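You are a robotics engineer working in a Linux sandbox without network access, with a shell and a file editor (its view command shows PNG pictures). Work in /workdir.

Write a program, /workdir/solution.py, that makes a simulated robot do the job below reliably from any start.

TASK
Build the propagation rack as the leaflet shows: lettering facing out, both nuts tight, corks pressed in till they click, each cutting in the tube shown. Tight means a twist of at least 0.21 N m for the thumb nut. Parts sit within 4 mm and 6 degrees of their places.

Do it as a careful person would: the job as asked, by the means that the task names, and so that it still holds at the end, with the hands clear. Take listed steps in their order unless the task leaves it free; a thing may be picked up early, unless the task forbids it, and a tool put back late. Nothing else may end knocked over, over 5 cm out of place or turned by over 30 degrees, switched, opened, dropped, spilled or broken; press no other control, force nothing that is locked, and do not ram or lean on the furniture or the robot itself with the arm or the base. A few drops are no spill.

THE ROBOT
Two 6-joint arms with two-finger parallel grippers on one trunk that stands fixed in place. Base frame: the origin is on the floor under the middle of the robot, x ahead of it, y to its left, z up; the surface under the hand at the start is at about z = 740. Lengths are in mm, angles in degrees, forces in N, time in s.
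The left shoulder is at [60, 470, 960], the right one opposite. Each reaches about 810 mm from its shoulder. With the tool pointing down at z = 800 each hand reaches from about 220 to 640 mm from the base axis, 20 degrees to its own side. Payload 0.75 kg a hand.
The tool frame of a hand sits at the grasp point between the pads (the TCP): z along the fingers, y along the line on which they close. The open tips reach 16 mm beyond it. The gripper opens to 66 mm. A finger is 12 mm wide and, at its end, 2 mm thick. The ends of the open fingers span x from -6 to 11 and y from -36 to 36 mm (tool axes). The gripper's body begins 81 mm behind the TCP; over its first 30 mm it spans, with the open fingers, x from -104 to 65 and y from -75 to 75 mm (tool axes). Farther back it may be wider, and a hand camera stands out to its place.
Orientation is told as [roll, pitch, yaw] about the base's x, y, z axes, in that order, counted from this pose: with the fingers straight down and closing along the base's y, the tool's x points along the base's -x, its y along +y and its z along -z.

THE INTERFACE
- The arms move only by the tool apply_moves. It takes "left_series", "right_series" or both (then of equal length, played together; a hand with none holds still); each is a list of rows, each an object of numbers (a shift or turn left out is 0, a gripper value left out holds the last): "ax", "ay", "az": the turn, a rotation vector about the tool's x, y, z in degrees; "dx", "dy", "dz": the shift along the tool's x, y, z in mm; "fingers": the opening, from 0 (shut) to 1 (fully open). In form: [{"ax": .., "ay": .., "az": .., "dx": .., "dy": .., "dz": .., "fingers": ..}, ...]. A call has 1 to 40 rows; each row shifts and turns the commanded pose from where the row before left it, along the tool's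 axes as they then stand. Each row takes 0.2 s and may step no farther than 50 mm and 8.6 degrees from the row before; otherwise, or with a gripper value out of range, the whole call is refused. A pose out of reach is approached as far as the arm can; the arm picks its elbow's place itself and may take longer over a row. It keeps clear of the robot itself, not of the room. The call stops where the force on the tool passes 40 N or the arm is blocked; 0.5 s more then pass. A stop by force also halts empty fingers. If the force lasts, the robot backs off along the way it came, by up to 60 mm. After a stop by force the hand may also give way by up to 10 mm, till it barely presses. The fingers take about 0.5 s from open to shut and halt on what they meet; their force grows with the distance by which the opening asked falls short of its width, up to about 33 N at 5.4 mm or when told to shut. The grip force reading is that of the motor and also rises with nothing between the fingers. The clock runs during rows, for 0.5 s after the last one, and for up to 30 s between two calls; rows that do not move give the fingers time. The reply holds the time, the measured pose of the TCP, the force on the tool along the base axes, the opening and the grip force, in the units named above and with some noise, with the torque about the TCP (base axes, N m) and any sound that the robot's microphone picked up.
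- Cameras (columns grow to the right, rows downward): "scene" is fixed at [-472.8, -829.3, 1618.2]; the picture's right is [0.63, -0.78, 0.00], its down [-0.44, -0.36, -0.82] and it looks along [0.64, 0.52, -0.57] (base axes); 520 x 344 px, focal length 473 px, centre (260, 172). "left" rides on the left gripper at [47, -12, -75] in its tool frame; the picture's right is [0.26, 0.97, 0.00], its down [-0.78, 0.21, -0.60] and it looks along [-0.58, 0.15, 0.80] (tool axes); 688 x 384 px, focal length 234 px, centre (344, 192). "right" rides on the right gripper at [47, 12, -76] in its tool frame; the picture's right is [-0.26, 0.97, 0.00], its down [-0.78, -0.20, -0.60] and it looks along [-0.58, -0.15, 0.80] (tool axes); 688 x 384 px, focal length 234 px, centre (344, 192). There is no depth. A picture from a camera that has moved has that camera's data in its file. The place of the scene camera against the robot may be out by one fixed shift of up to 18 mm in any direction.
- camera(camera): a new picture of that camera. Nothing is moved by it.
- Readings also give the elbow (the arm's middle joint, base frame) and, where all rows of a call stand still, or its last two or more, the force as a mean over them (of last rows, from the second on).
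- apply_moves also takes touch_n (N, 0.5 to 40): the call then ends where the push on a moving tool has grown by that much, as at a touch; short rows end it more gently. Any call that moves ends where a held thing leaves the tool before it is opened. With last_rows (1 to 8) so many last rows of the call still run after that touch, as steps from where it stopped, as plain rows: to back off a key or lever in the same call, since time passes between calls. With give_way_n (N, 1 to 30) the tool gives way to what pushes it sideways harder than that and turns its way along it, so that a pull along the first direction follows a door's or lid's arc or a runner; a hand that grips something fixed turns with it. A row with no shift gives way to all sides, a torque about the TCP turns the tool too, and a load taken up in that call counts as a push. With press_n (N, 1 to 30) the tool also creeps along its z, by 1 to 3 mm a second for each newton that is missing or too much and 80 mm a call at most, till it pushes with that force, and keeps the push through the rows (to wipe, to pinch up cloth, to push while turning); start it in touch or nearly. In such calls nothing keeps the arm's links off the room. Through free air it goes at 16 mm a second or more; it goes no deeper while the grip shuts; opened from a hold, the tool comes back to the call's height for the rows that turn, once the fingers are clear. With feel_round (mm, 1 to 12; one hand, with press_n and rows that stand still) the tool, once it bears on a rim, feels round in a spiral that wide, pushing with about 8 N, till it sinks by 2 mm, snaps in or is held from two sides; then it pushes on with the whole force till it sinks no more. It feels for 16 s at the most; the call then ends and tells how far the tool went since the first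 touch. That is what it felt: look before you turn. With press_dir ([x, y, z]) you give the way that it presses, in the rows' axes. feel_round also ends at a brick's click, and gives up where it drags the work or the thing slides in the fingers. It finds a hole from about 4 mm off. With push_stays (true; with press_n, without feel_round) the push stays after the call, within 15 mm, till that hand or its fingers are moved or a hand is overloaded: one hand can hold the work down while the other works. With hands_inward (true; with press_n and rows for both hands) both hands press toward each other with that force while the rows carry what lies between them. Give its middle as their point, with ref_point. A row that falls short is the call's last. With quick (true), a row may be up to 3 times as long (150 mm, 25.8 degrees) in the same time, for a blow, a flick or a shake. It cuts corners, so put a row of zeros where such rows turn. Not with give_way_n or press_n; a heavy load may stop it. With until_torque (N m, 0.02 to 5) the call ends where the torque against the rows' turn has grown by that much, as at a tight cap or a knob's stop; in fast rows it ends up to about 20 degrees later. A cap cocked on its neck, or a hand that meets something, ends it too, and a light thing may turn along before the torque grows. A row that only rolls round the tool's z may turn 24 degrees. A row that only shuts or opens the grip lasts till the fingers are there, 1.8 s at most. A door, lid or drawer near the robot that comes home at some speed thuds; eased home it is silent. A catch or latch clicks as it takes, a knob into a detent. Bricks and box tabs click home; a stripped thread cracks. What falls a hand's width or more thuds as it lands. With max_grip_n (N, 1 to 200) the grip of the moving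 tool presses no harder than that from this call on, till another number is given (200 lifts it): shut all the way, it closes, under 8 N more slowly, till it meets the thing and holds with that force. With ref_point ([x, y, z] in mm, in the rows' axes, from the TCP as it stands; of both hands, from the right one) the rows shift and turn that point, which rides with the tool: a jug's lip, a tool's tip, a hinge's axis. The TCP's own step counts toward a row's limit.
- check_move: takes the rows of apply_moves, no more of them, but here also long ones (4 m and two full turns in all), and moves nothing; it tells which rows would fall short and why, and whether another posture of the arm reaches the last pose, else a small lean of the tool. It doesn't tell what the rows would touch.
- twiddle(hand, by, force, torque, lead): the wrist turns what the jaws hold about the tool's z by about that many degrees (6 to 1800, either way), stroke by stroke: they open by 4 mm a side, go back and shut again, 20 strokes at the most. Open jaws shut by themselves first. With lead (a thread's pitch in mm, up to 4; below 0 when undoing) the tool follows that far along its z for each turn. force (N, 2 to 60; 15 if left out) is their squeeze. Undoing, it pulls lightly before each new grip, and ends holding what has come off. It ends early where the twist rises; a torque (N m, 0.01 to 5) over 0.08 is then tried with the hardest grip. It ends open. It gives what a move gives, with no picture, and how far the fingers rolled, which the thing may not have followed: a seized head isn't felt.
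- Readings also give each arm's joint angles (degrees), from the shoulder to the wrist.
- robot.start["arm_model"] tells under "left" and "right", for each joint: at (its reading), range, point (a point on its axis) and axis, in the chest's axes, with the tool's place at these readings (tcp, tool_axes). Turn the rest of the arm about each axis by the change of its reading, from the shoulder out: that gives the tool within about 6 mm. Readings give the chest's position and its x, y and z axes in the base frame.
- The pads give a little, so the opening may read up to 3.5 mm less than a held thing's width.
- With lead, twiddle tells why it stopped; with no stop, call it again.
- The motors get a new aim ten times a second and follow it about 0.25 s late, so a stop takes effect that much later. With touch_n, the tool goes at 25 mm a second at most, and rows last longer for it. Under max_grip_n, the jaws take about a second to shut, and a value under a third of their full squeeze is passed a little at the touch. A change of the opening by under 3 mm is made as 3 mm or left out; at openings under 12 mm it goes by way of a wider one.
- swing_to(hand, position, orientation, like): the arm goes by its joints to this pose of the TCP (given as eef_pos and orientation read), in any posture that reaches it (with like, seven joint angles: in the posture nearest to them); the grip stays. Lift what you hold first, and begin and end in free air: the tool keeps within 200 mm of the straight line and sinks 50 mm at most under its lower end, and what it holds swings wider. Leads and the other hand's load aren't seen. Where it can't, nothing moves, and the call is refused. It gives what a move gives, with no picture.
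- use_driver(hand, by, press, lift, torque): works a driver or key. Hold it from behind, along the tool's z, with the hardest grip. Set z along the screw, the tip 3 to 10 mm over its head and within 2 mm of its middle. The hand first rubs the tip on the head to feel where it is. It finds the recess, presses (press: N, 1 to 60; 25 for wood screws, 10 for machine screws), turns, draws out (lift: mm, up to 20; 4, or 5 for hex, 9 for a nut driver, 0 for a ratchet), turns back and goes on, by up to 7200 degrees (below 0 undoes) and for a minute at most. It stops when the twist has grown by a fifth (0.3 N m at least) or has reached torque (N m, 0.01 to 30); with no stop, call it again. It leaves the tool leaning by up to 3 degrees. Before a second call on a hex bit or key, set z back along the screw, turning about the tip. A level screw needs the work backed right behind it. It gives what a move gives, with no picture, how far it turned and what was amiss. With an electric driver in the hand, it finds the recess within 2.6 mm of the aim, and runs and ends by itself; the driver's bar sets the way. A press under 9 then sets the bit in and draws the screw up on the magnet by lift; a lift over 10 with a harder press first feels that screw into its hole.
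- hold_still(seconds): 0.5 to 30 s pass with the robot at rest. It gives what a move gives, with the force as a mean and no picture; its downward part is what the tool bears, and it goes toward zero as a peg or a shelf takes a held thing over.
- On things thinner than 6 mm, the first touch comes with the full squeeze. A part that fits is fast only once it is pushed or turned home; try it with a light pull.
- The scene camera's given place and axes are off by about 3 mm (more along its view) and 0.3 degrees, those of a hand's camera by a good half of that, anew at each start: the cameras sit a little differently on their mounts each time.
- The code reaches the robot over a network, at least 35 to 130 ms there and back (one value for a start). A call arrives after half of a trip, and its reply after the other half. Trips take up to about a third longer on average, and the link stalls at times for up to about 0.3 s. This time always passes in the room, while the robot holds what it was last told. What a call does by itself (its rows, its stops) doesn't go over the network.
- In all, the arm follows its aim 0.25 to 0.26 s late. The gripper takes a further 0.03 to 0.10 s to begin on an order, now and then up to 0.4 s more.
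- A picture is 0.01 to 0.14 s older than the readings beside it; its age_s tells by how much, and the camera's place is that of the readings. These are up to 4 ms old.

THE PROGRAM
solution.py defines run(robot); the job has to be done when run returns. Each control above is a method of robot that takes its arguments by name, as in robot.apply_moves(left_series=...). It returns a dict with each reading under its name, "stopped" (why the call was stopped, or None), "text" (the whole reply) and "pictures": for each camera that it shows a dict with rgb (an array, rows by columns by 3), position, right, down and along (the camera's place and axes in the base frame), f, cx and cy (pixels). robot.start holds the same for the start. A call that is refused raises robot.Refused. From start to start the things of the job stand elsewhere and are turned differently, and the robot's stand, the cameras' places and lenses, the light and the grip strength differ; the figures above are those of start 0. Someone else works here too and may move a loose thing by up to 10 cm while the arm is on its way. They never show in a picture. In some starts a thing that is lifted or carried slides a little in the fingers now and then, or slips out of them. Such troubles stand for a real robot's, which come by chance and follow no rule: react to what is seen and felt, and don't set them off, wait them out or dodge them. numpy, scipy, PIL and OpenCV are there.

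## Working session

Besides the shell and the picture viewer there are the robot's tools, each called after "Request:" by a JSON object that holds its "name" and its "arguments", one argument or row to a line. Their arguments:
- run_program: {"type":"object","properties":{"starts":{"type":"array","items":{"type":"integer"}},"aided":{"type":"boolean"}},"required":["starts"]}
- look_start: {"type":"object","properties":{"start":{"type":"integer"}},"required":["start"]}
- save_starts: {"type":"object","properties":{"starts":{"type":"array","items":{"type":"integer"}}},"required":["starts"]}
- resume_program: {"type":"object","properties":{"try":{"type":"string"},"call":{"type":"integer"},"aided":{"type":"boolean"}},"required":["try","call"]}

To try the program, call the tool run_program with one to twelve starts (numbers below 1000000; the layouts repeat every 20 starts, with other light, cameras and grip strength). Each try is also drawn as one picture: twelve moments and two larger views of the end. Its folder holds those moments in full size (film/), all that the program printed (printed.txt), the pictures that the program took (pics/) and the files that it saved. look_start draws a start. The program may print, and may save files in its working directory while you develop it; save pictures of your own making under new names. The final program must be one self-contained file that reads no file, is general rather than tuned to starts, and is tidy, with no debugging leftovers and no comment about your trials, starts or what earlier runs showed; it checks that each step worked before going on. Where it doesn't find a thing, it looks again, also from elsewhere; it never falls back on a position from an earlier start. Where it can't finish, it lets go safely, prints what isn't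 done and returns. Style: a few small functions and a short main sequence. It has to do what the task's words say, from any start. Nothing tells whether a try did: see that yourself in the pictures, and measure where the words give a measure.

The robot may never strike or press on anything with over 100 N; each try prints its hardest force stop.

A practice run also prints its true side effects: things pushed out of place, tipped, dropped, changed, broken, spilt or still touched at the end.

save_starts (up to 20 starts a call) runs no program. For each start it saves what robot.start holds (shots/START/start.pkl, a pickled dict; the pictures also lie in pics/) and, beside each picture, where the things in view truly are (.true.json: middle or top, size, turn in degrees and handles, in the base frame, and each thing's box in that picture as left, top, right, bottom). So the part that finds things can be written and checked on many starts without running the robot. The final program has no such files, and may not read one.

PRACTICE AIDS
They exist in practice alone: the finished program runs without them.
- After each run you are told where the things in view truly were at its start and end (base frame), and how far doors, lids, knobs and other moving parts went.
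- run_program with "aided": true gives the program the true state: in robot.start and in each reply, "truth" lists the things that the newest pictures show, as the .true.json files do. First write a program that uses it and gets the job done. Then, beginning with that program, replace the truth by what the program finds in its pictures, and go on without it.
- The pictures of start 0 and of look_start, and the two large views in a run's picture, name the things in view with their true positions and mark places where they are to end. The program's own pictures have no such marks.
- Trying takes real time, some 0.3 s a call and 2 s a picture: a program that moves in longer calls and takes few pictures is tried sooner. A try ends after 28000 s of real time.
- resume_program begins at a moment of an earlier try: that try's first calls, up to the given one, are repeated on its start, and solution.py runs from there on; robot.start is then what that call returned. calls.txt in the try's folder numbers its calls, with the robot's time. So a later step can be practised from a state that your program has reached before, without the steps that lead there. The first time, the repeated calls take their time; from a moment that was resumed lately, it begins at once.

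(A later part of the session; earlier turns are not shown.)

View /workdir/v/g0.png

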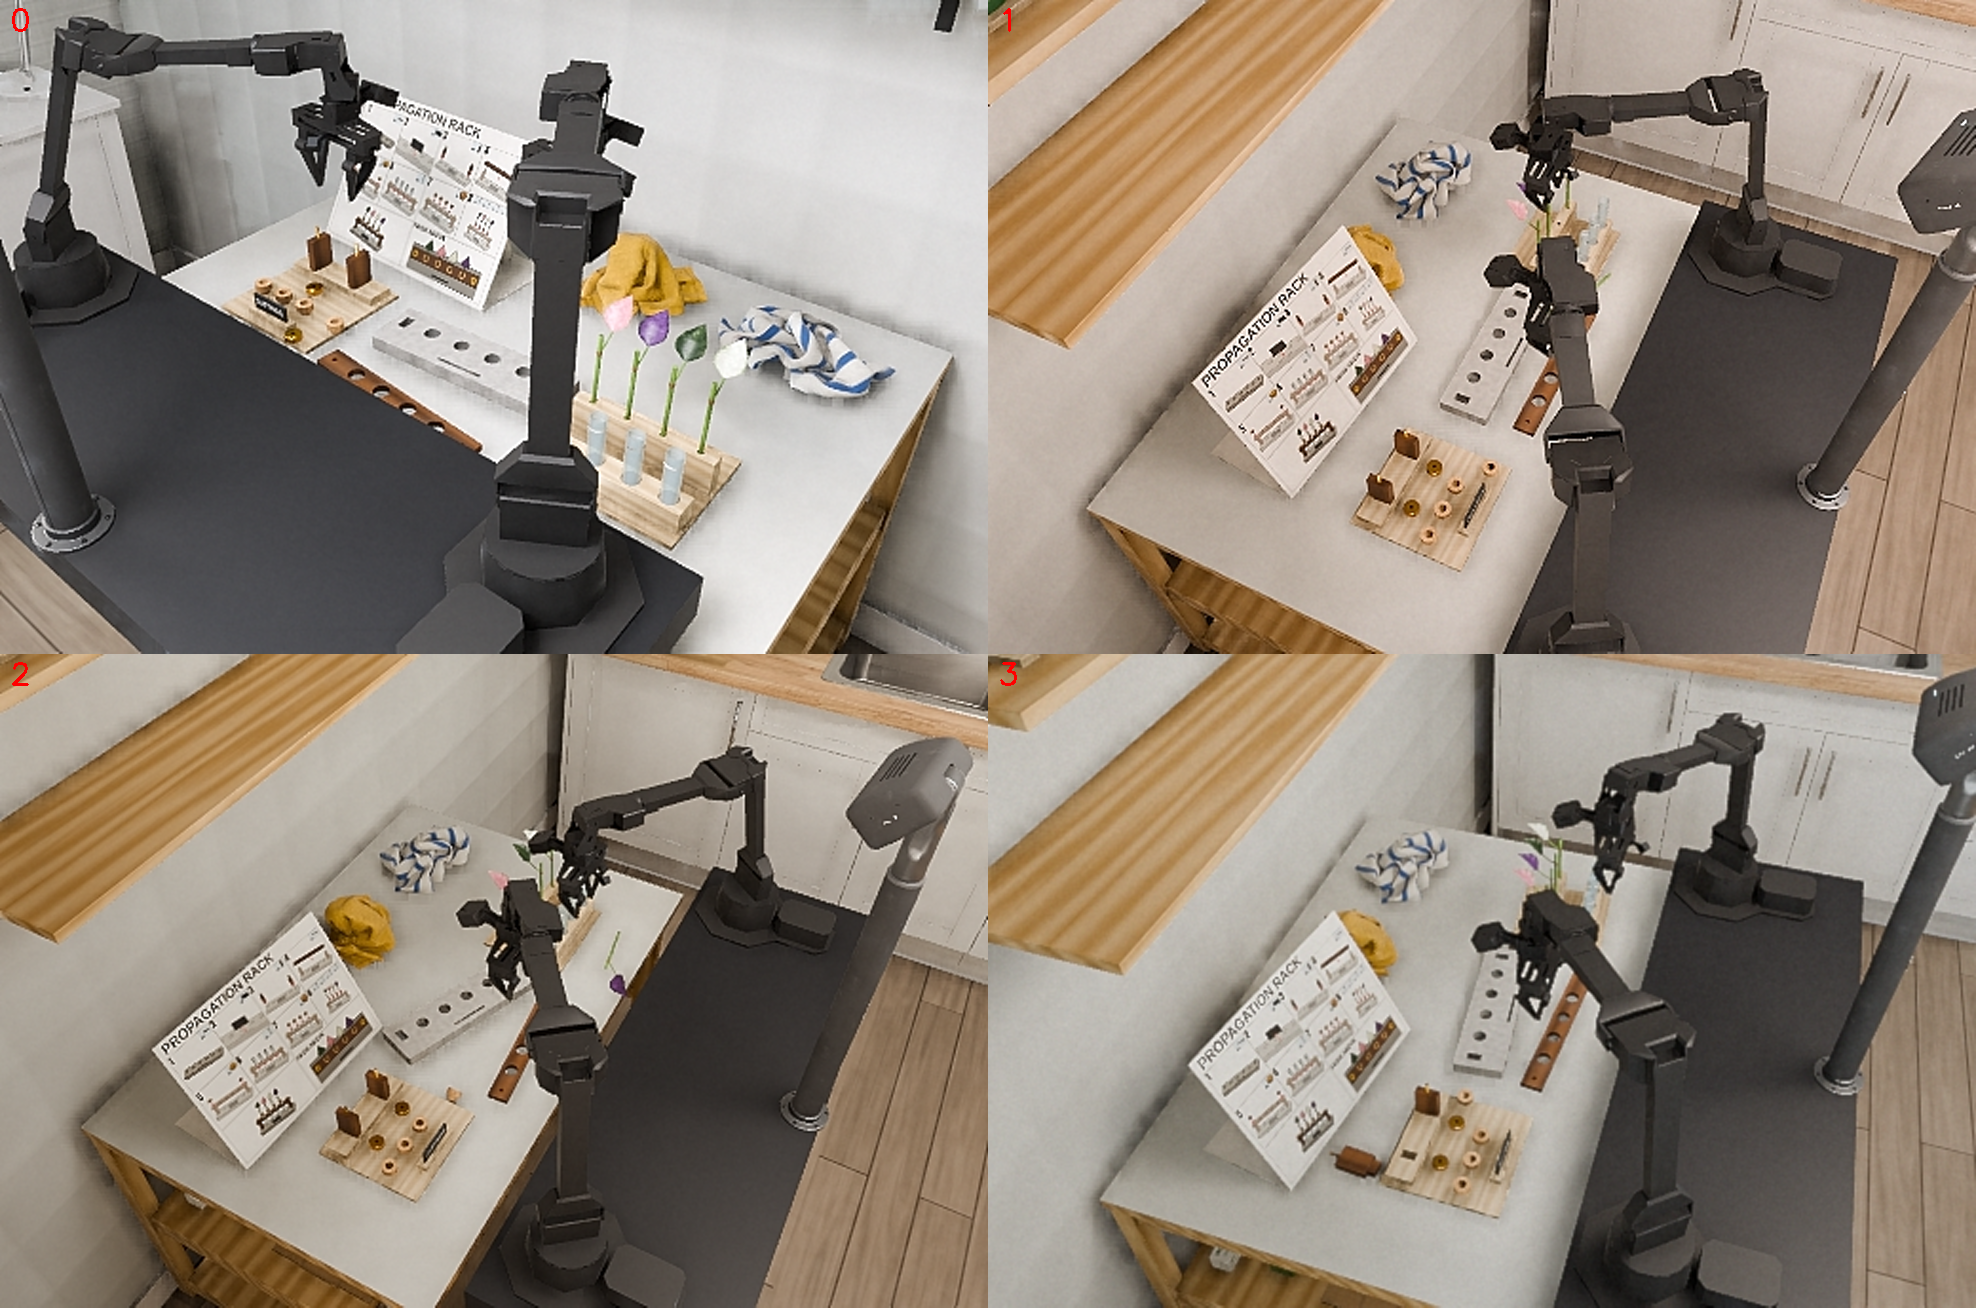

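View /workdir/v/g1.png

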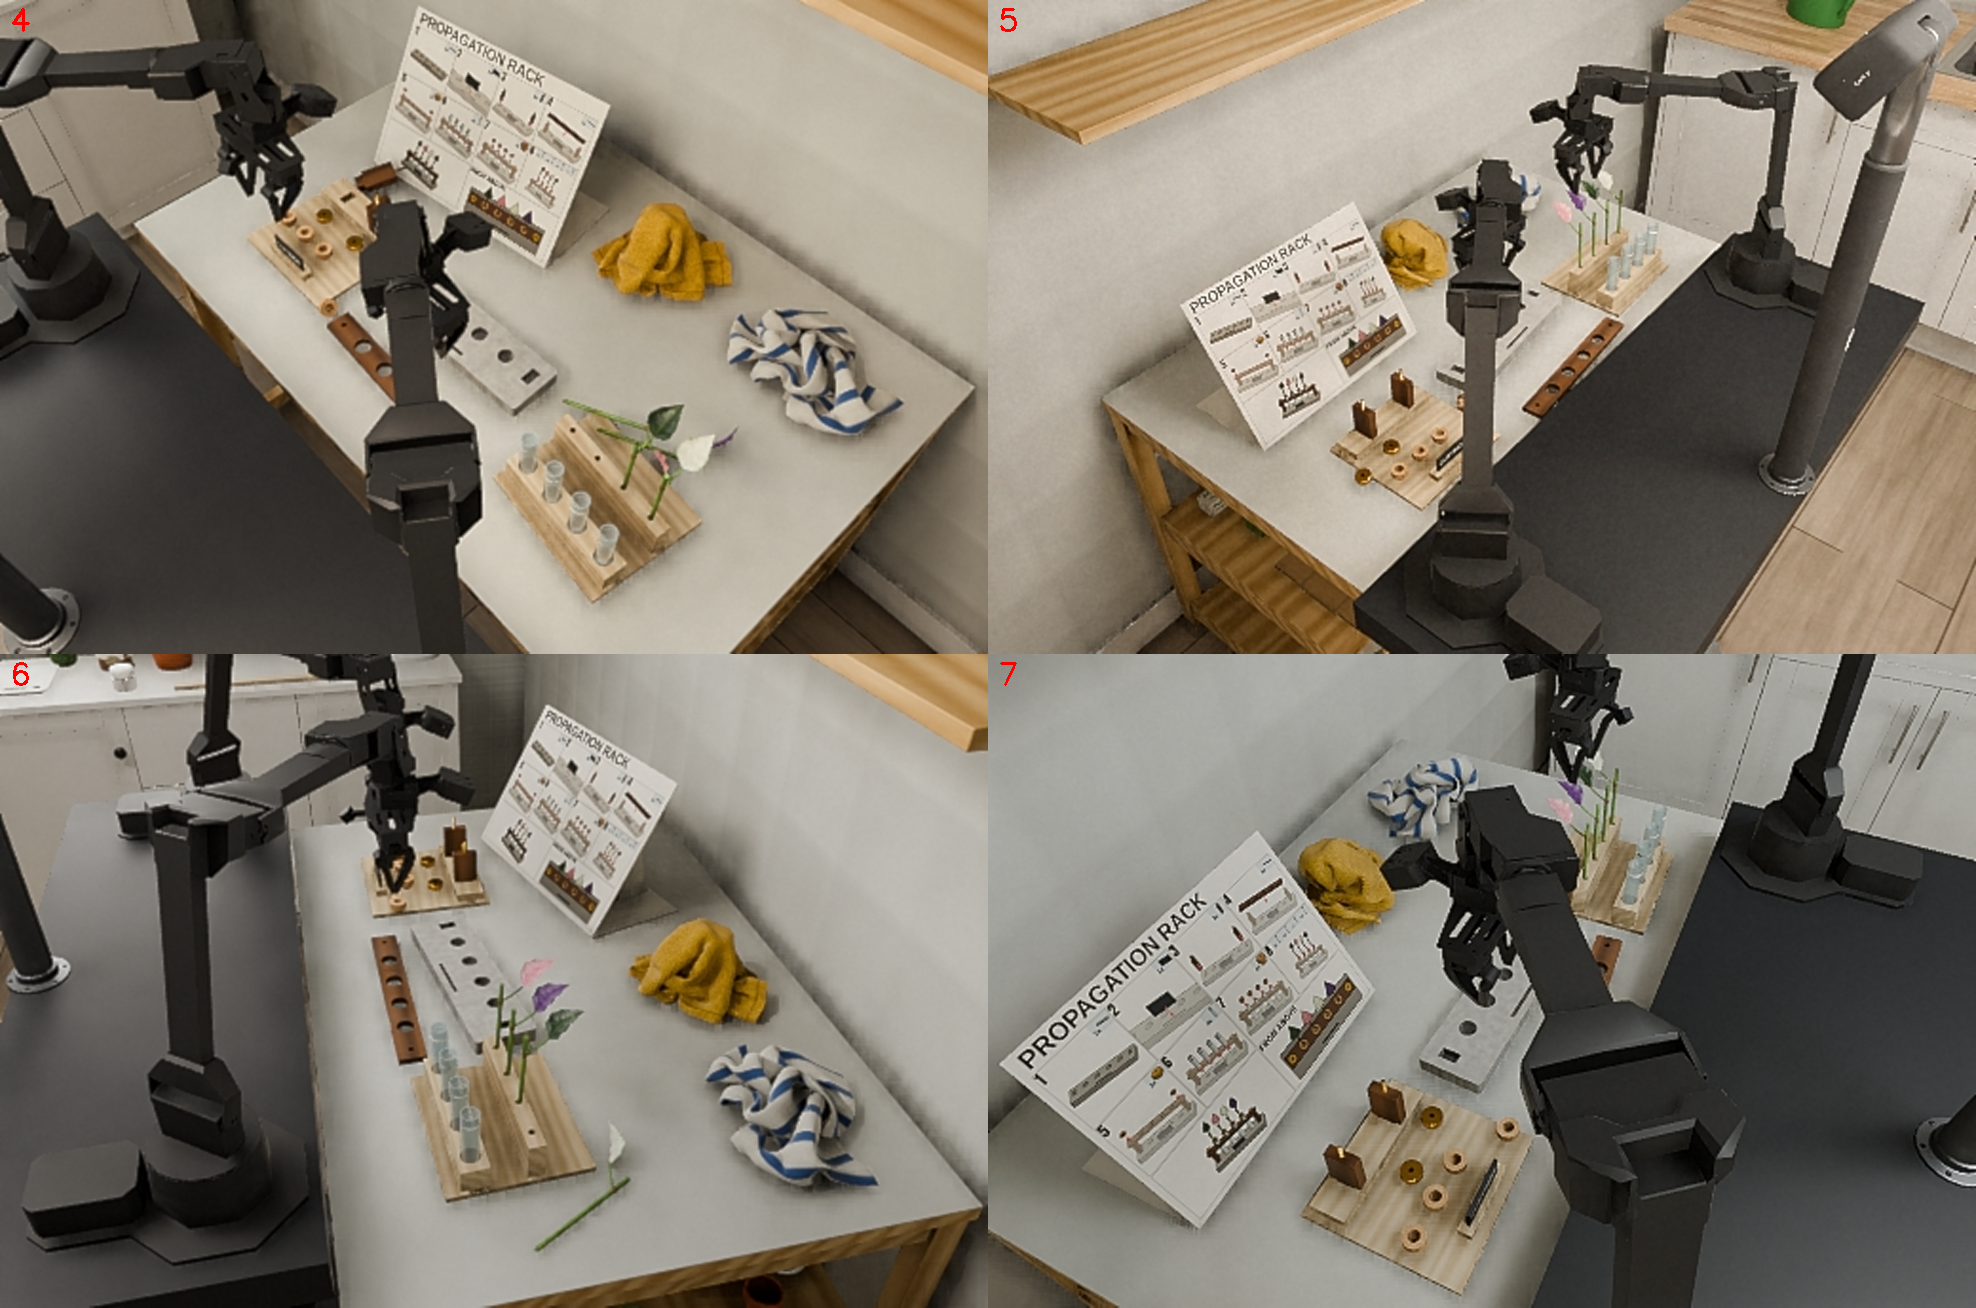

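View /workdir/v/g2.png

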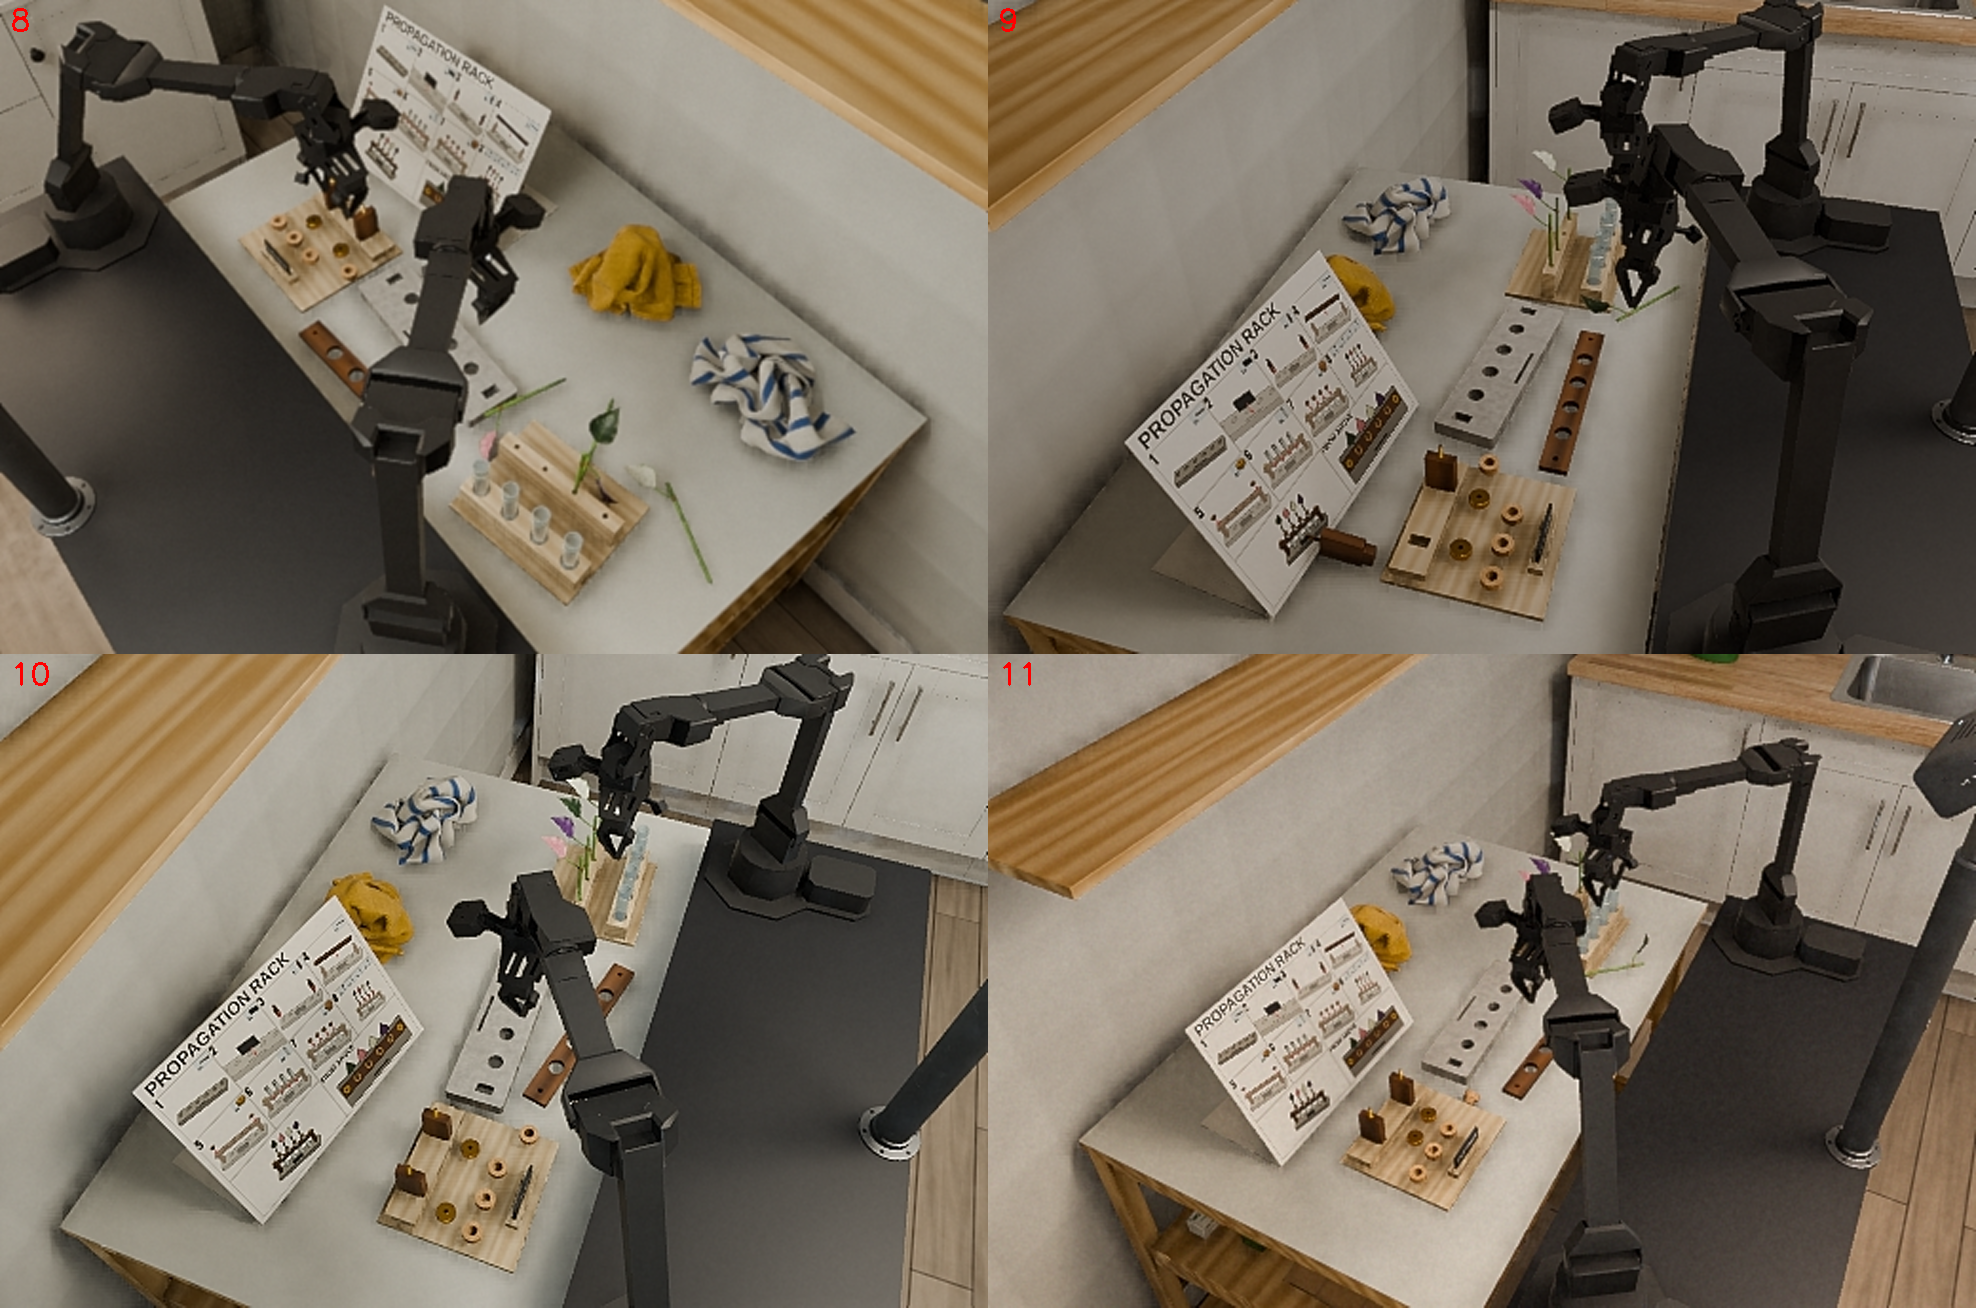

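View /workdir/v/g3.png

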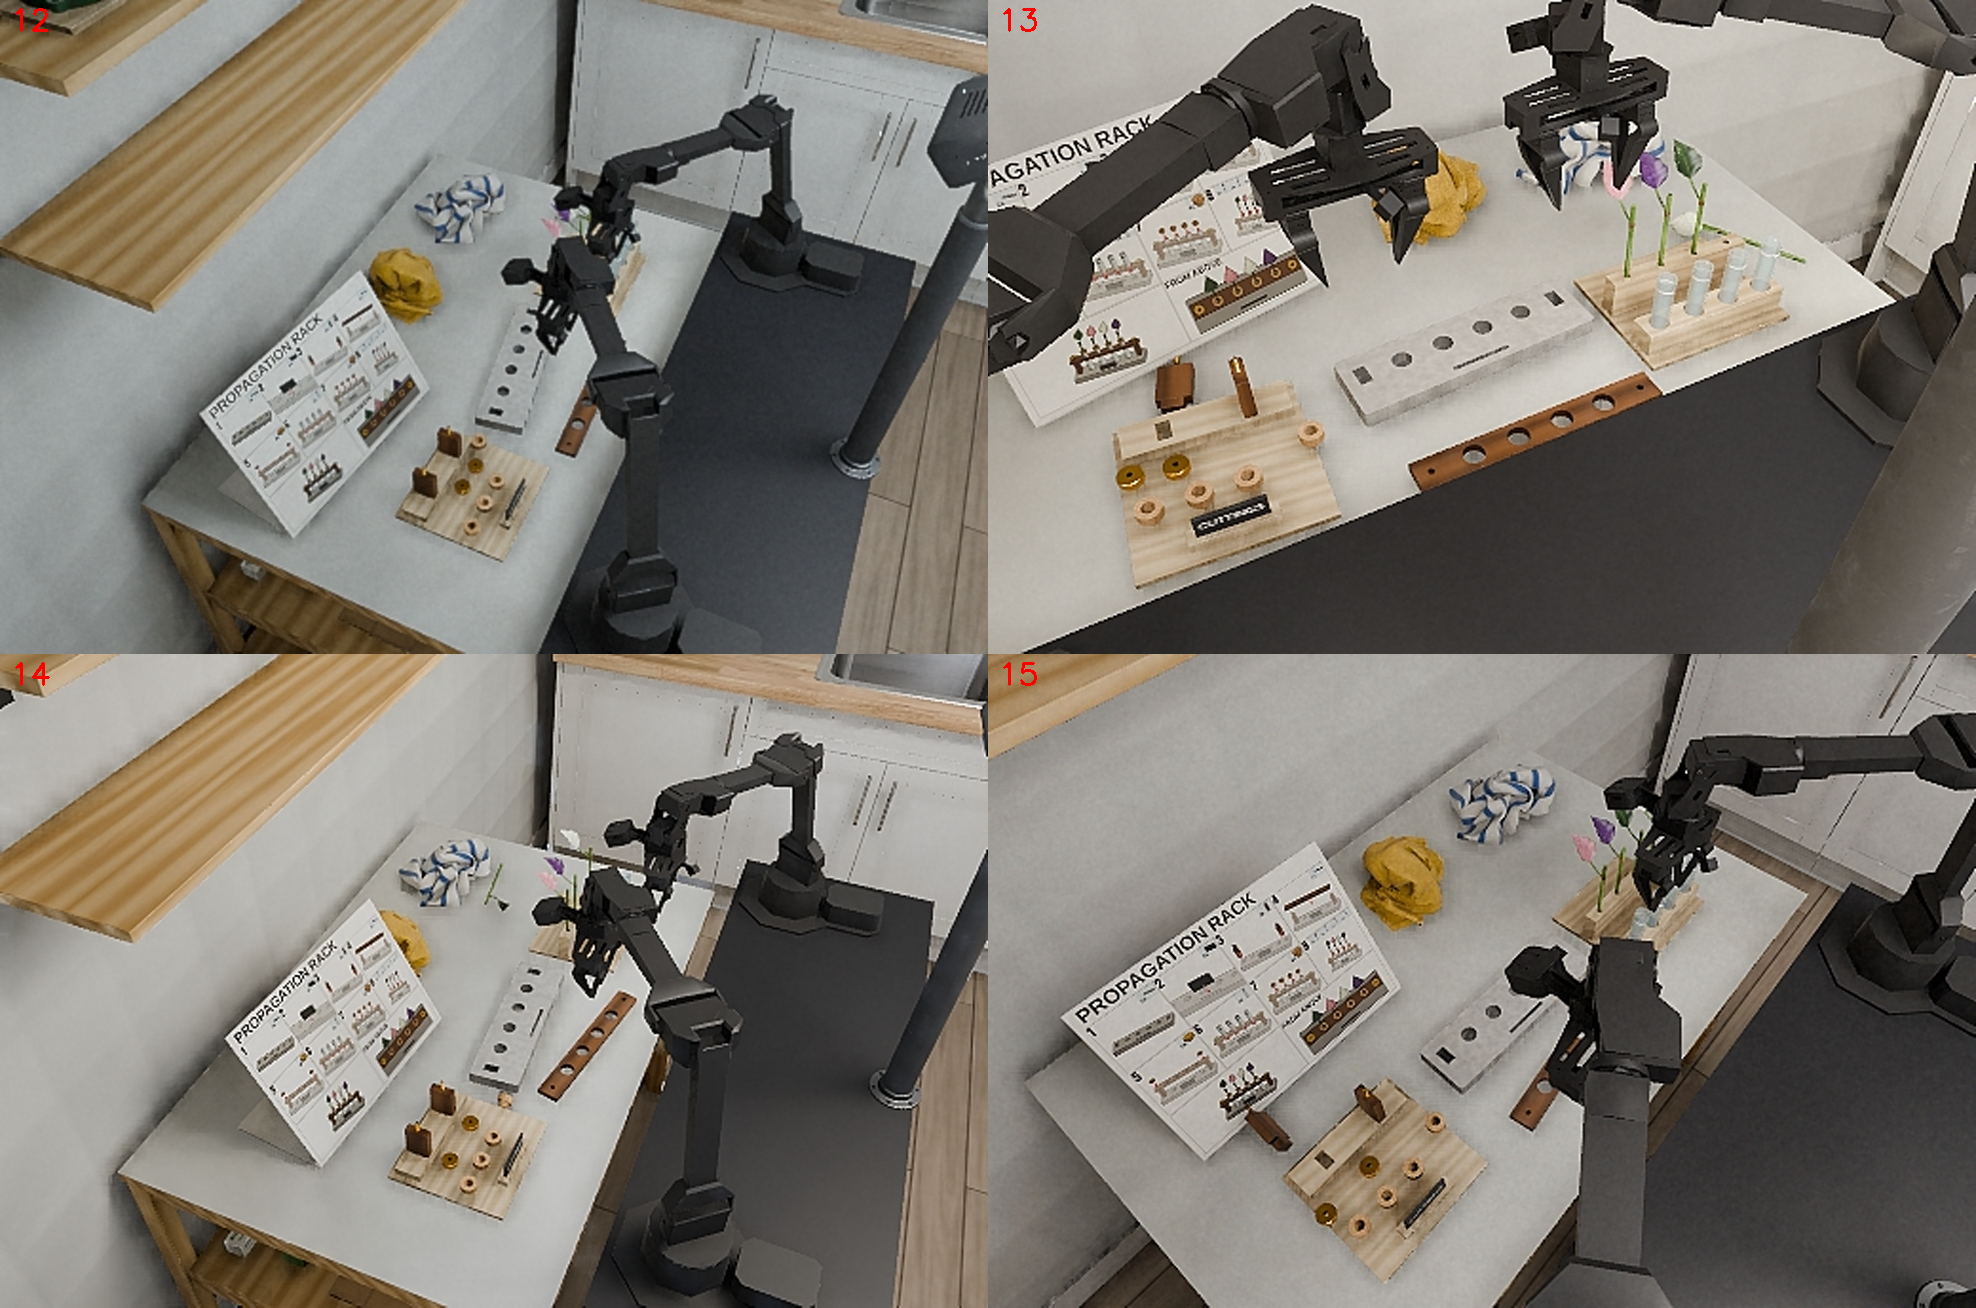

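View /workdir/v/g4.png

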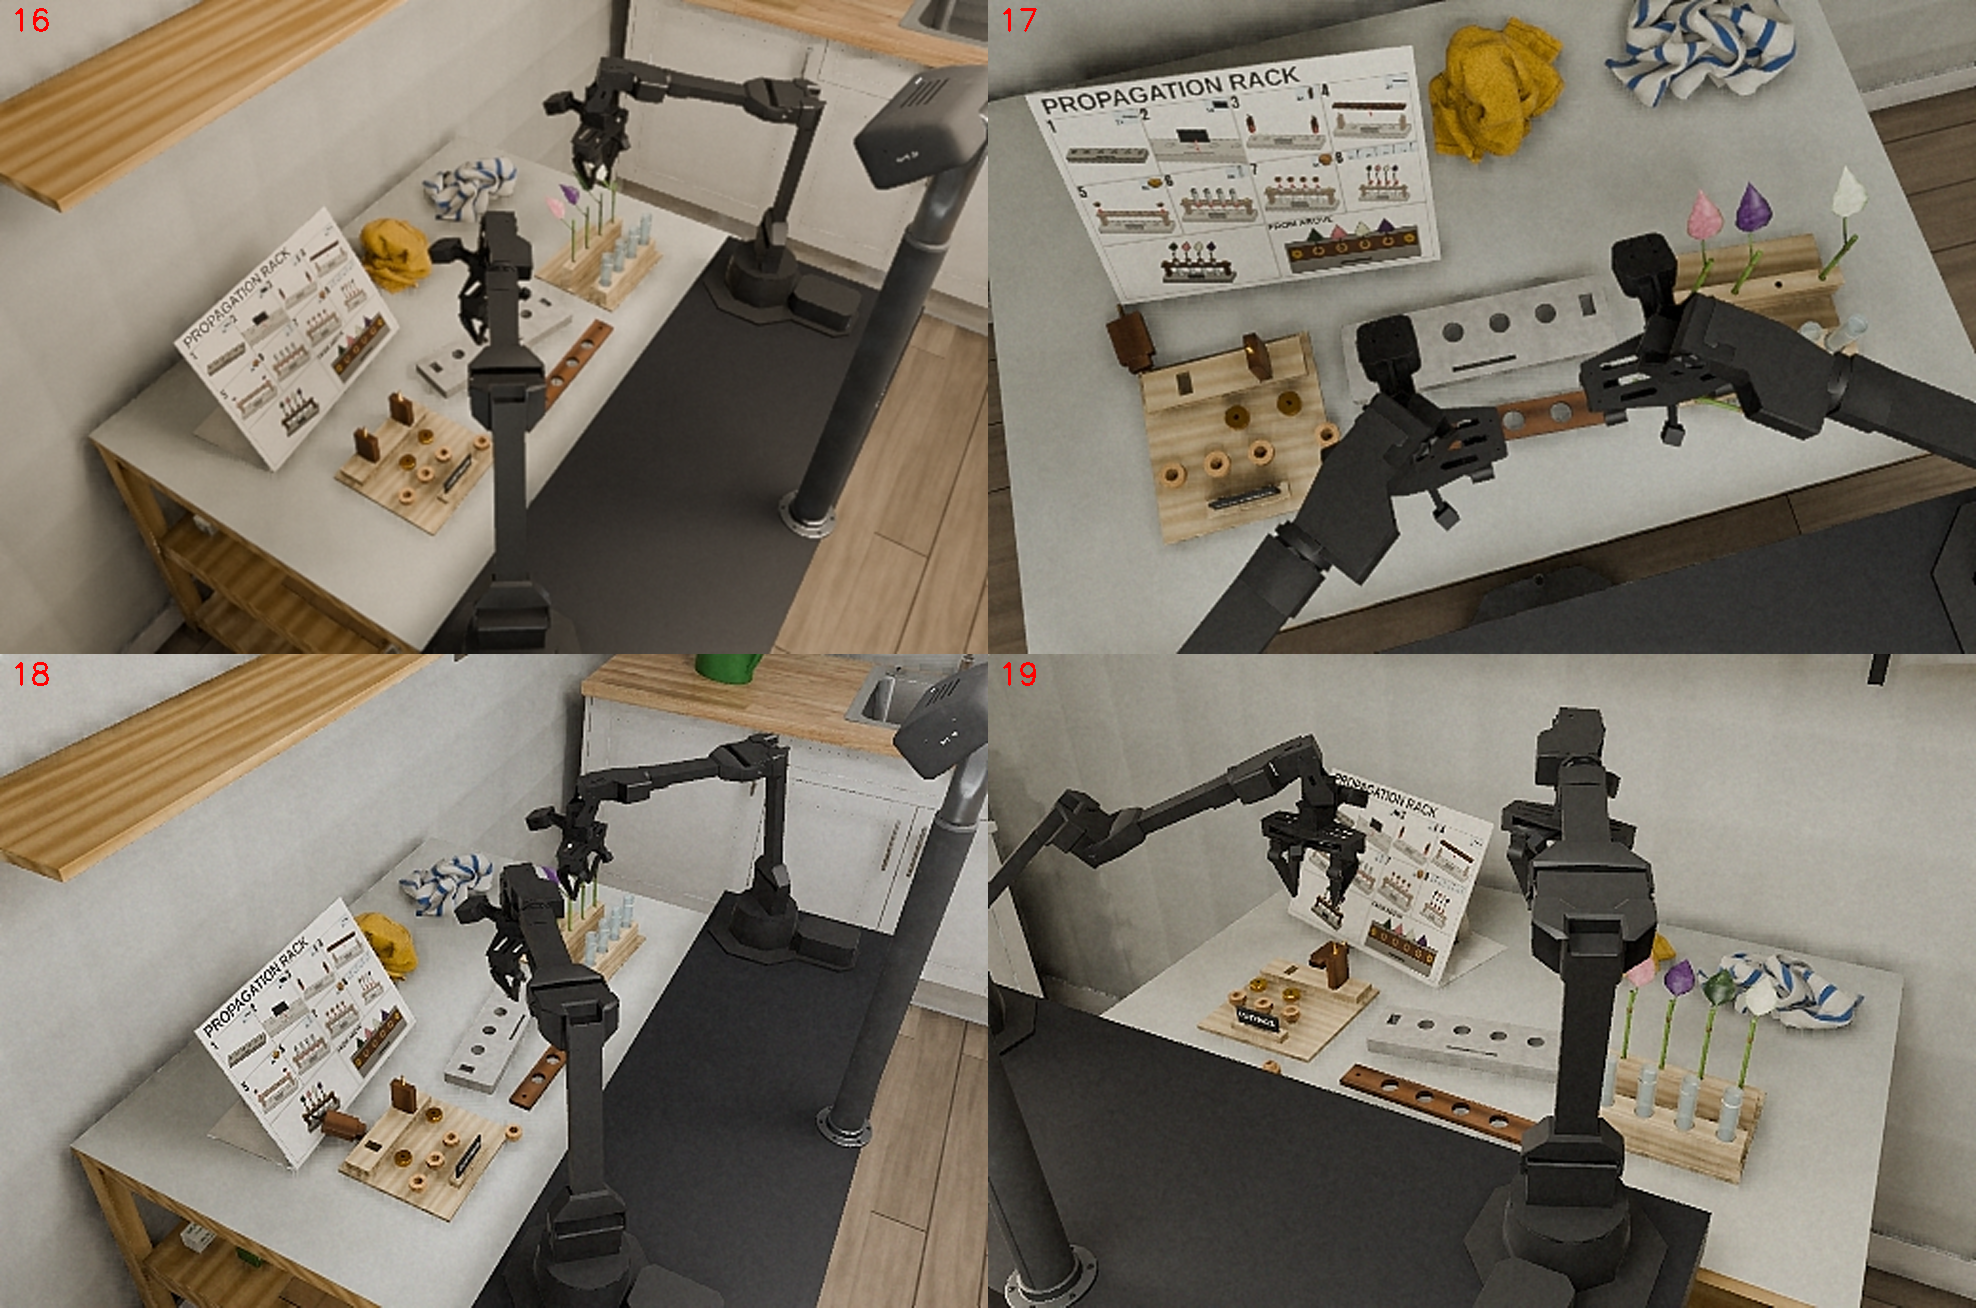

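```bash
cd /workdir; cat > solution.py <<'E'
import numpy as np, os, sys, time, pickle
def run(robot):
    print(os.getcwd(), os.listdir('.'), sys.version, os.cpu_count())
    print([k for k in robot.start], [a for a in dir(robot) if not a.startswith('_')])
    for t in robot.start.get('truth',[]): print(t)
    t=time.time()
    r=robot.apply_moves(left_series=[{'dy':30}]*4)
    print(time.time()-t, r['text'], list(r), list(r['pictures']))
    t=time.time()
    r=robot.camera(camera='left')
    print(time.time()-t, r['text'], list(r), list(r['pictures']))
    for x in r.get('truth',[]): print(x)
    t=time.time()
    r=robot.hold_still(seconds=5)
    print(time.time()-t, r['text'], list(r))
    t=time.time()
    r=robot.check_move(left_series=[{'dx':-400}])
    print(time.time()-t, r)
    t=time.time()
    r=robot.apply_moves(left_series=[{'dy':-3}]*40)
    print(time.time()-t, r['text'], list(r), list(r['pictures']))
E
```

```text
(no output)
```

Request:
{"name": "run_program", "arguments": {
  "starts": [0],
  "aided": true
}}

```text
start 0: the program ran to its end; ended at 16 s after 5 calls; force stops 0; side effects: none; picture: runs/002_start0/film.png
truly, at the start (base frame, mm): rack base middle [401.0, -90.0, 753.0], turned -86.0 degrees; rack rail middle [258.0, -56.0, 746.0], turned -96.0 degrees; name plate middle [285.0, 255.0, 770.0], turned -90.0 degrees; rack upright middle [445.0, 305.0, 798.0], turned -90.0 degrees; rack upright middle [445.0, 205.0, 798.0], turned -90.0 degrees; rooting tube middle [306.0, -325.0, 804.0], turned -90.0 degrees; green cutting middle [426.0, -437.0, 845.0], turned -90.0 degrees; rooting tube middle [306.0, -381.0, 804.0], turned -90.0 degrees; pink cutting middle [425.0, -325.0, 845.0], turned -90.0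 degrees; rooting tube middle [306.0, -437.0, 804.0], turned -90.0 degrees; white cutting middle [426.0, -493.0, 845.0], turned -90.0 degrees; rooting tube middle [307.0, -493.0, 804.0], turned -90.0 degrees; purple cutting middle [425.0, -381.0, 845.0], turned -90.0 degrees; thumb nut middle [388.0, 263.0, 757.0], turned -88.0 degrees; thumb nut middle [268.0, 181.0, 757.0], turned -69.0 degrees; bored cork middle [335.0, 336.0, 760.0], turned -90.0 degrees
truly, at the end (base frame, mm): rack base middle [401.0, -90.0, 753.0], turned -86.0 degrees; rack rail middle [258.0, -56.0, 746.0], turned -96.0 degrees; name plate middle [285.0, 255.0, 770.0], turned -90.0 degrees; rack upright middle [445.0, 305.0, 798.0], turned -90.0 degrees; rack upright middle [445.0, 205.0, 798.0], turned -90.0 degrees; rooting tube middle [306.0, -325.0, 804.0], turned -90.0 degrees; green cutting middle [426.0, -437.0, 845.0], turned -90.0 degrees; rooting tube middle [306.0, -381.0, 804.0], turned -90.0 degrees; pink cutting middle [425.0, -325.0, 845.0], turned -90.0 degrees; rooting tube middle [306.0, -437.0, 804.0], turned -90.0 degrees; white cutting middle [426.0, -493.0, 845.0], turned -90.0 degrees; rooting tube middle [307.0, -493.0, 804.0], turned -90.0 degrees; purple cutting middle [425.0, -381.0, 845.0], turned -90.0 degrees; thumb nut middle [388.0, 263.0, 757.0], turned -88.0 degrees; thumb nut middle [268.0, 181.0, 757.0], turned -69.0 degrees; bored cork middle [335.0, 336.0, 760.0], turned -90.0 degrees
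entre': [306.0, -381.0, 804.0], 'size': [25.0, 24.0, 110.0], 'yaw': -90.0, 'tilt': 0, 'foot_top_z': [749.0, 859.0]}, {'name': 'pink cutting', 'centre': [425.0, -325.0, 845.0], 'size': [43.0, 78.0, 196.0], 'yaw': -90.0, 'tilt': 3, 'foot_top_z': [745.0, 945.0]}, {'name': 'rooting tube', 'centre': [306.0, -437.0, 804.0], 'size': [25.0, 24.0, 110.0], 'yaw': -90.0, 'tilt': 0, 'foot_top_z': [749.0, 859.0]}, {'name': 'white cutting', 'centre': [426.0, -493.0, 845.0], 'size': [43.0, 78.0, 196.0], 'yaw': -90.0, 'tilt': 3, 'foot_top_z': [745.0, 945.0]}, {'name': 'rooting tube', 'centre': [307.0, -493.0, 804.0], 'size': [25.0, 24.0, 110.0], 'yaw': -90.0, 'tilt': 0, 'foot_top_z': [749.0, 859.0]}, {'name': 'purple cutting', 'centre': [425.0, -381.0, 845.0], 'size': [43.0, 78.0, 196.0], 'yaw': -90.0, 'tilt': 3, 'foot_top_z': [745.0, 945.0]}, {'name': 'thumb nut', 'centre': [388.0, 263.0, 757.0], 'size': [30.0, 30.0, 16.0], 'yaw': -88.0, 'tilt': 0, 'foot_top_z': [749.0, 765.0]}, {'name': 'thumb nut', 'centre': [268.0, 181.0, 757.0], 'size': [30.0, 30.0, 16.0], 'yaw': -69.0, 'tilt': 0, 'foot_top_z': [749.0, 765.0]}, {'name': 'bored cork', 'centre': [335.0, 336.0, 760.0], 'size': [30.0, 29.0, 22.0], 'yaw': -90.0, 'tilt': 0, 'foot_top_z': [749.0, 771.0]}], 'pictures': {}}
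4.375886917114258 time: 15.8
left_eef_pos: [336.8, 112.0, 1026.7]
left_orientation: [0.9, 0.7, 0.0]
left_contact_force: [-6.5, 10.4, -4.5]
left_torque: [-0.06, -0.11, -0.09]
left_gripper_width: 66.0
left_gripper_force: 0.0
left_joint angles: [52.3, 19.6, 0.0, 69.7, 0.0, 91.9, 52.2]
left_elbow: [155.9, 346.1, 1223.0]
right_eef_pos: [382.7, -269.3, 1057.4]
right_orientation: [-0.6, 1.0, 0.1]
right_contact_force: [-0.3, -0.4, -0.9]
right_torque: [0.05, -0.01, -0.03]
right_gripper_width: 66.0
right_gripper_force: 0.2
right_joint angles: [31.9, 4.8, 0.0, 84.6, 0.0, 91.8, 31.7]
right_elbow: [132.0, -425.1, 1254.0]
left joints allow a turn about the tool's z of: [220.0, -120.0]
chest position: [0.1, -0.1, 960.1]
chest axes: [[1.0, 0.0, 0.0], [0.0, 1.0, 0.0], [0.0, 0.0, 1.0]] ['stopped', 'text', 'time', 'left_eef_pos', 'left_orientation', 'left_contact_force', 'left_torque', 'left_gripper_width', 'left_gripper_force', 'left_joint angles', 'left_elbow', 'right_eef_pos', 'right_orientation', 'right_contact_force', 'right_torque', 'right_gripper_width', 'right_gripper_force', 'right_joint angles', 'right_elbow', "left joints allow a turn about the tool's z of", 'chest position', 'chest axes', 'truth', 'pictures'] []
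```

```bash
cd /workdir; ls -R runs; cut -c1-600 runs/002_start0/printed.txt | grep -v "^{'name" | head -120; cat runs/002_start0/calls.txt | cut -c1-200
```

```text
runs:
002_start0

runs/002_start0:
calls.txt
film
film.png
pics
printed.txt
solution.py

runs/002_start0/film:
00_0s.png
01_0s.png
02_7s.png
03_7s.png
04_7s.png
05_7s.png
06_16s.png
07_16s.png
08_16s.png
09_16s.png
10_16s.png
11_16s.png

runs/002_start0/pics:
000_left.json
000_left.png
000_right.json
000_right.png
000_scene.json
000_scene.png
002_left.json
002_left.png
/workdir/runs/002_start0 ['.link', 'solution.py', 'printed.txt', 'pics'] 3.13.15 (main, Aug  5 2026, 12:25:43) [GCC 15.3.0] 2
['stopped', 'text', 'time', 'left_eef_pos', 'left_orientation', 'left_contact_force', 'left_torque', 'left_gripper_width', 'left_gripper_force', 'left_joint angles', 'left_elbow', 'right_eef_pos', 'right_orientation', 'right_contact_force', 'right_torque', 'right_gripper_width', 'right_gripper_force', 'right_joint angles', 'right_elbow', 'chest position', 'chest axes', 'truth', 'pictures', 'arm_model'] ['Refused', 'start']
1.0232651233673096 time: 1.4
left_eef_pos: [336.7, 224.1, 1025.0]
left_orientation: [0.8, 1.0, 0.0]
left_contact_force: [7.0, -7.9, 2.7]
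left_torque: [0.04, 0.08, 0.12]
left_gripper_width: 66.0
left_gripper_force: 0.0
left_joint angles: [41.6, 3.2, 0.0, 92.8, 0.1, 85.3, 41.5]
left_elbow: [116.8, 419.1, 1255.9]
right_eef_pos: [382.5, -269.4, 1057.2]
right_orientation: [-0.7, 1.0, 0.1]
right_contact_force: [-3.5, -2.4, -2.0]
right_torque: [0.0, -0.1, 0.0]
right_gripper_width: 66.0
right_gripper_force: 0.0
right_joint angles: [31.9, 4.7, 0.0, 84.7, 0.0, 91.8, 31.7]
right_elbow: [131.0, -426.1, 1254.0]
left joints allow a turn about the tool's z of: [210.0, -130.0]
chest position: [0.1, -0.1, 960.1]
chest axes: [[1.0, 0.0, 0.0], [0.0, 1.0, 0.0], [0.0, 0.0, 1.0]] ['stopped', 'text', 'time', 'left_eef_pos', 'left_orientation', 'left_contact_force', 'left_torque', 'left_gripper_width', 'left_gripper_force', 'left_joint angles', 'left_elbow', 'right_eef_pos', 'right_orientation', 'right_contact_force', 'right_torque', 'right_gripper_width', 'right_gripper_force', 'right_joint angles', 'right_elbow', "left joints allow a turn about the tool's z of", 'chest position', 'chest axes', 'truth', 'pictures'] []
0.5789151191711426 taken ['stopped', 'text', 'taken', 'truth', 'pictures'] ['left']
3.009337902069092 time: 7.1
left_eef_pos: [336.1, 225.2, 1024.5]
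left_orientation: [0.8, 1.1, 0.0]
left_contact_force: [5.6, -5.5, 2.3]
left_mean force: [6.45, -6.91, 2.11]
left_torque: [0.06, 0.09, 0.08]
left_gripper_width: 66.0
left_gripper_force: 0.0
left_joint angles: [41.5, 3.1, 0.0, 93.1, 0.1, 85.2, 41.4]
left_elbow: [116.9, 420.0, 1255.9]
right_eef_pos: [382.6, -269.3, 1057.4]
right_orientation: [-0.7, 1.0, 0.1]
right_contact_force: [-1.5, -1.6, -0.3]
right_mean force: [-1.97, -1.0, -1.16]
right_torque: [0.01, -0.07, -0.02]
right_gripper_width: 66.0
right_gripper_force: 0.0
right_joint angles: [31.9, 4.8, 0.0, 84.7, 0.0, 91.8, 31.7]
right_elbow: [131.9, -425.9, 1254.1]
chest position: [0.1, -0.1, 960.1]
chest axes: [[1.0, 0.0, 0.0], [0.0, 1.0, 0.0], [0.0, 0.0, 1.0]] ['stopped', 'text', 'time', 'left_eef_pos', 'left_orientation', 'left_contact_force', 'left_mean force', 'left_torque', 'left_gripper_width', 'left_gripper_force', 'left_joint angles', 'left_elbow', 'right_eef_pos', 'right_orientation', 'right_contact_force', 'right_mean force', 'right_torque', 'right_gripper_width', 'right_gripper_force', 'right_joint angles', 'right_elbow', 'chest position', 'chest axes', 'truth', 'pictures']
0.2985036373138428 {'stopped': None, 'text': 'left hand would fall short: row 1 (row 1: the arm is stretched; short by 194.0 mm and 0.0 degrees; no clear posture reaches the last pose from here)', 'left hand would fall short': 'row 1 (row 1: the arm is stretched; short by 194.0 mm and 0.0 degrees; no clear posture reaches the last pose from here)', 'truth': [{'name': 'rack base', 'centre': [401.0, -90.0, 753.0], 'size': [340.0, 100.0, 27.0], 'yaw': -86.0, 'tilt': 0, 'foot_top_z': [740.0, 767.0]}, {'name': 'rack rail', 'centre': [258.0, -56.0, 746.0], 'size': [330.0, 44.0, 12.0], 'yaw': -96.0, 
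4.375886917114258 time: 15.8
left_eef_pos: [336.8, 112.0, 1026.7]
left_orientation: [0.9, 0.7, 0.0]
left_contact_force: [-6.5, 10.4, -4.5]
left_torque: [-0.06, -0.11, -0.09]
left_gripper_width: 66.0
left_gripper_force: 0.0
left_joint angles: [52.3, 19.6, 0.0, 69.7, 0.0, 91.9, 52.2]
left_elbow: [155.9, 346.1, 1223.0]
right_eef_pos: [382.7, -269.3, 1057.4]
right_orientation: [-0.6, 1.0, 0.1]
right_contact_force: [-0.3, -0.4, -0.9]
right_torque: [0.05, -0.01, -0.03]
right_gripper_width: 66.0
right_gripper_force: 0.2
right_joint angles: [31.9, 4.8, 0.0, 84.6, 0.0, 91.8, 31.7]
right_elbow: [132.0, -425.1, 1254.0]
left joints allow a turn about the tool's z of: [220.0, -120.0]
chest position: [0.1, -0.1, 960.1]
chest axes: [[1.0, 0.0, 0.0], [0.0, 1.0, 0.0], [0.0, 0.0, 1.0]] ['stopped', 'text', 'time', 'left_eef_pos', 'left_orientation', 'left_contact_force', 'left_torque', 'left_gripper_width', 'left_gripper_force', 'left_joint angles', 'left_elbow', 'right_eef_pos', 'right_orientation', 'right_contact_force', 'right_torque', 'right_gripper_width', 'right_gripper_force', 'right_joint angles', 'right_elbow', "left joints allow a turn about the tool's z of", 'chest position', 'chest axes', 'truth', 'pictures'] []
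1 1.4 s apply_moves
2 1.5 s camera
3 7.1 s hold_still
4 7.2 s check_move
5 15.8 s apply_moves
```

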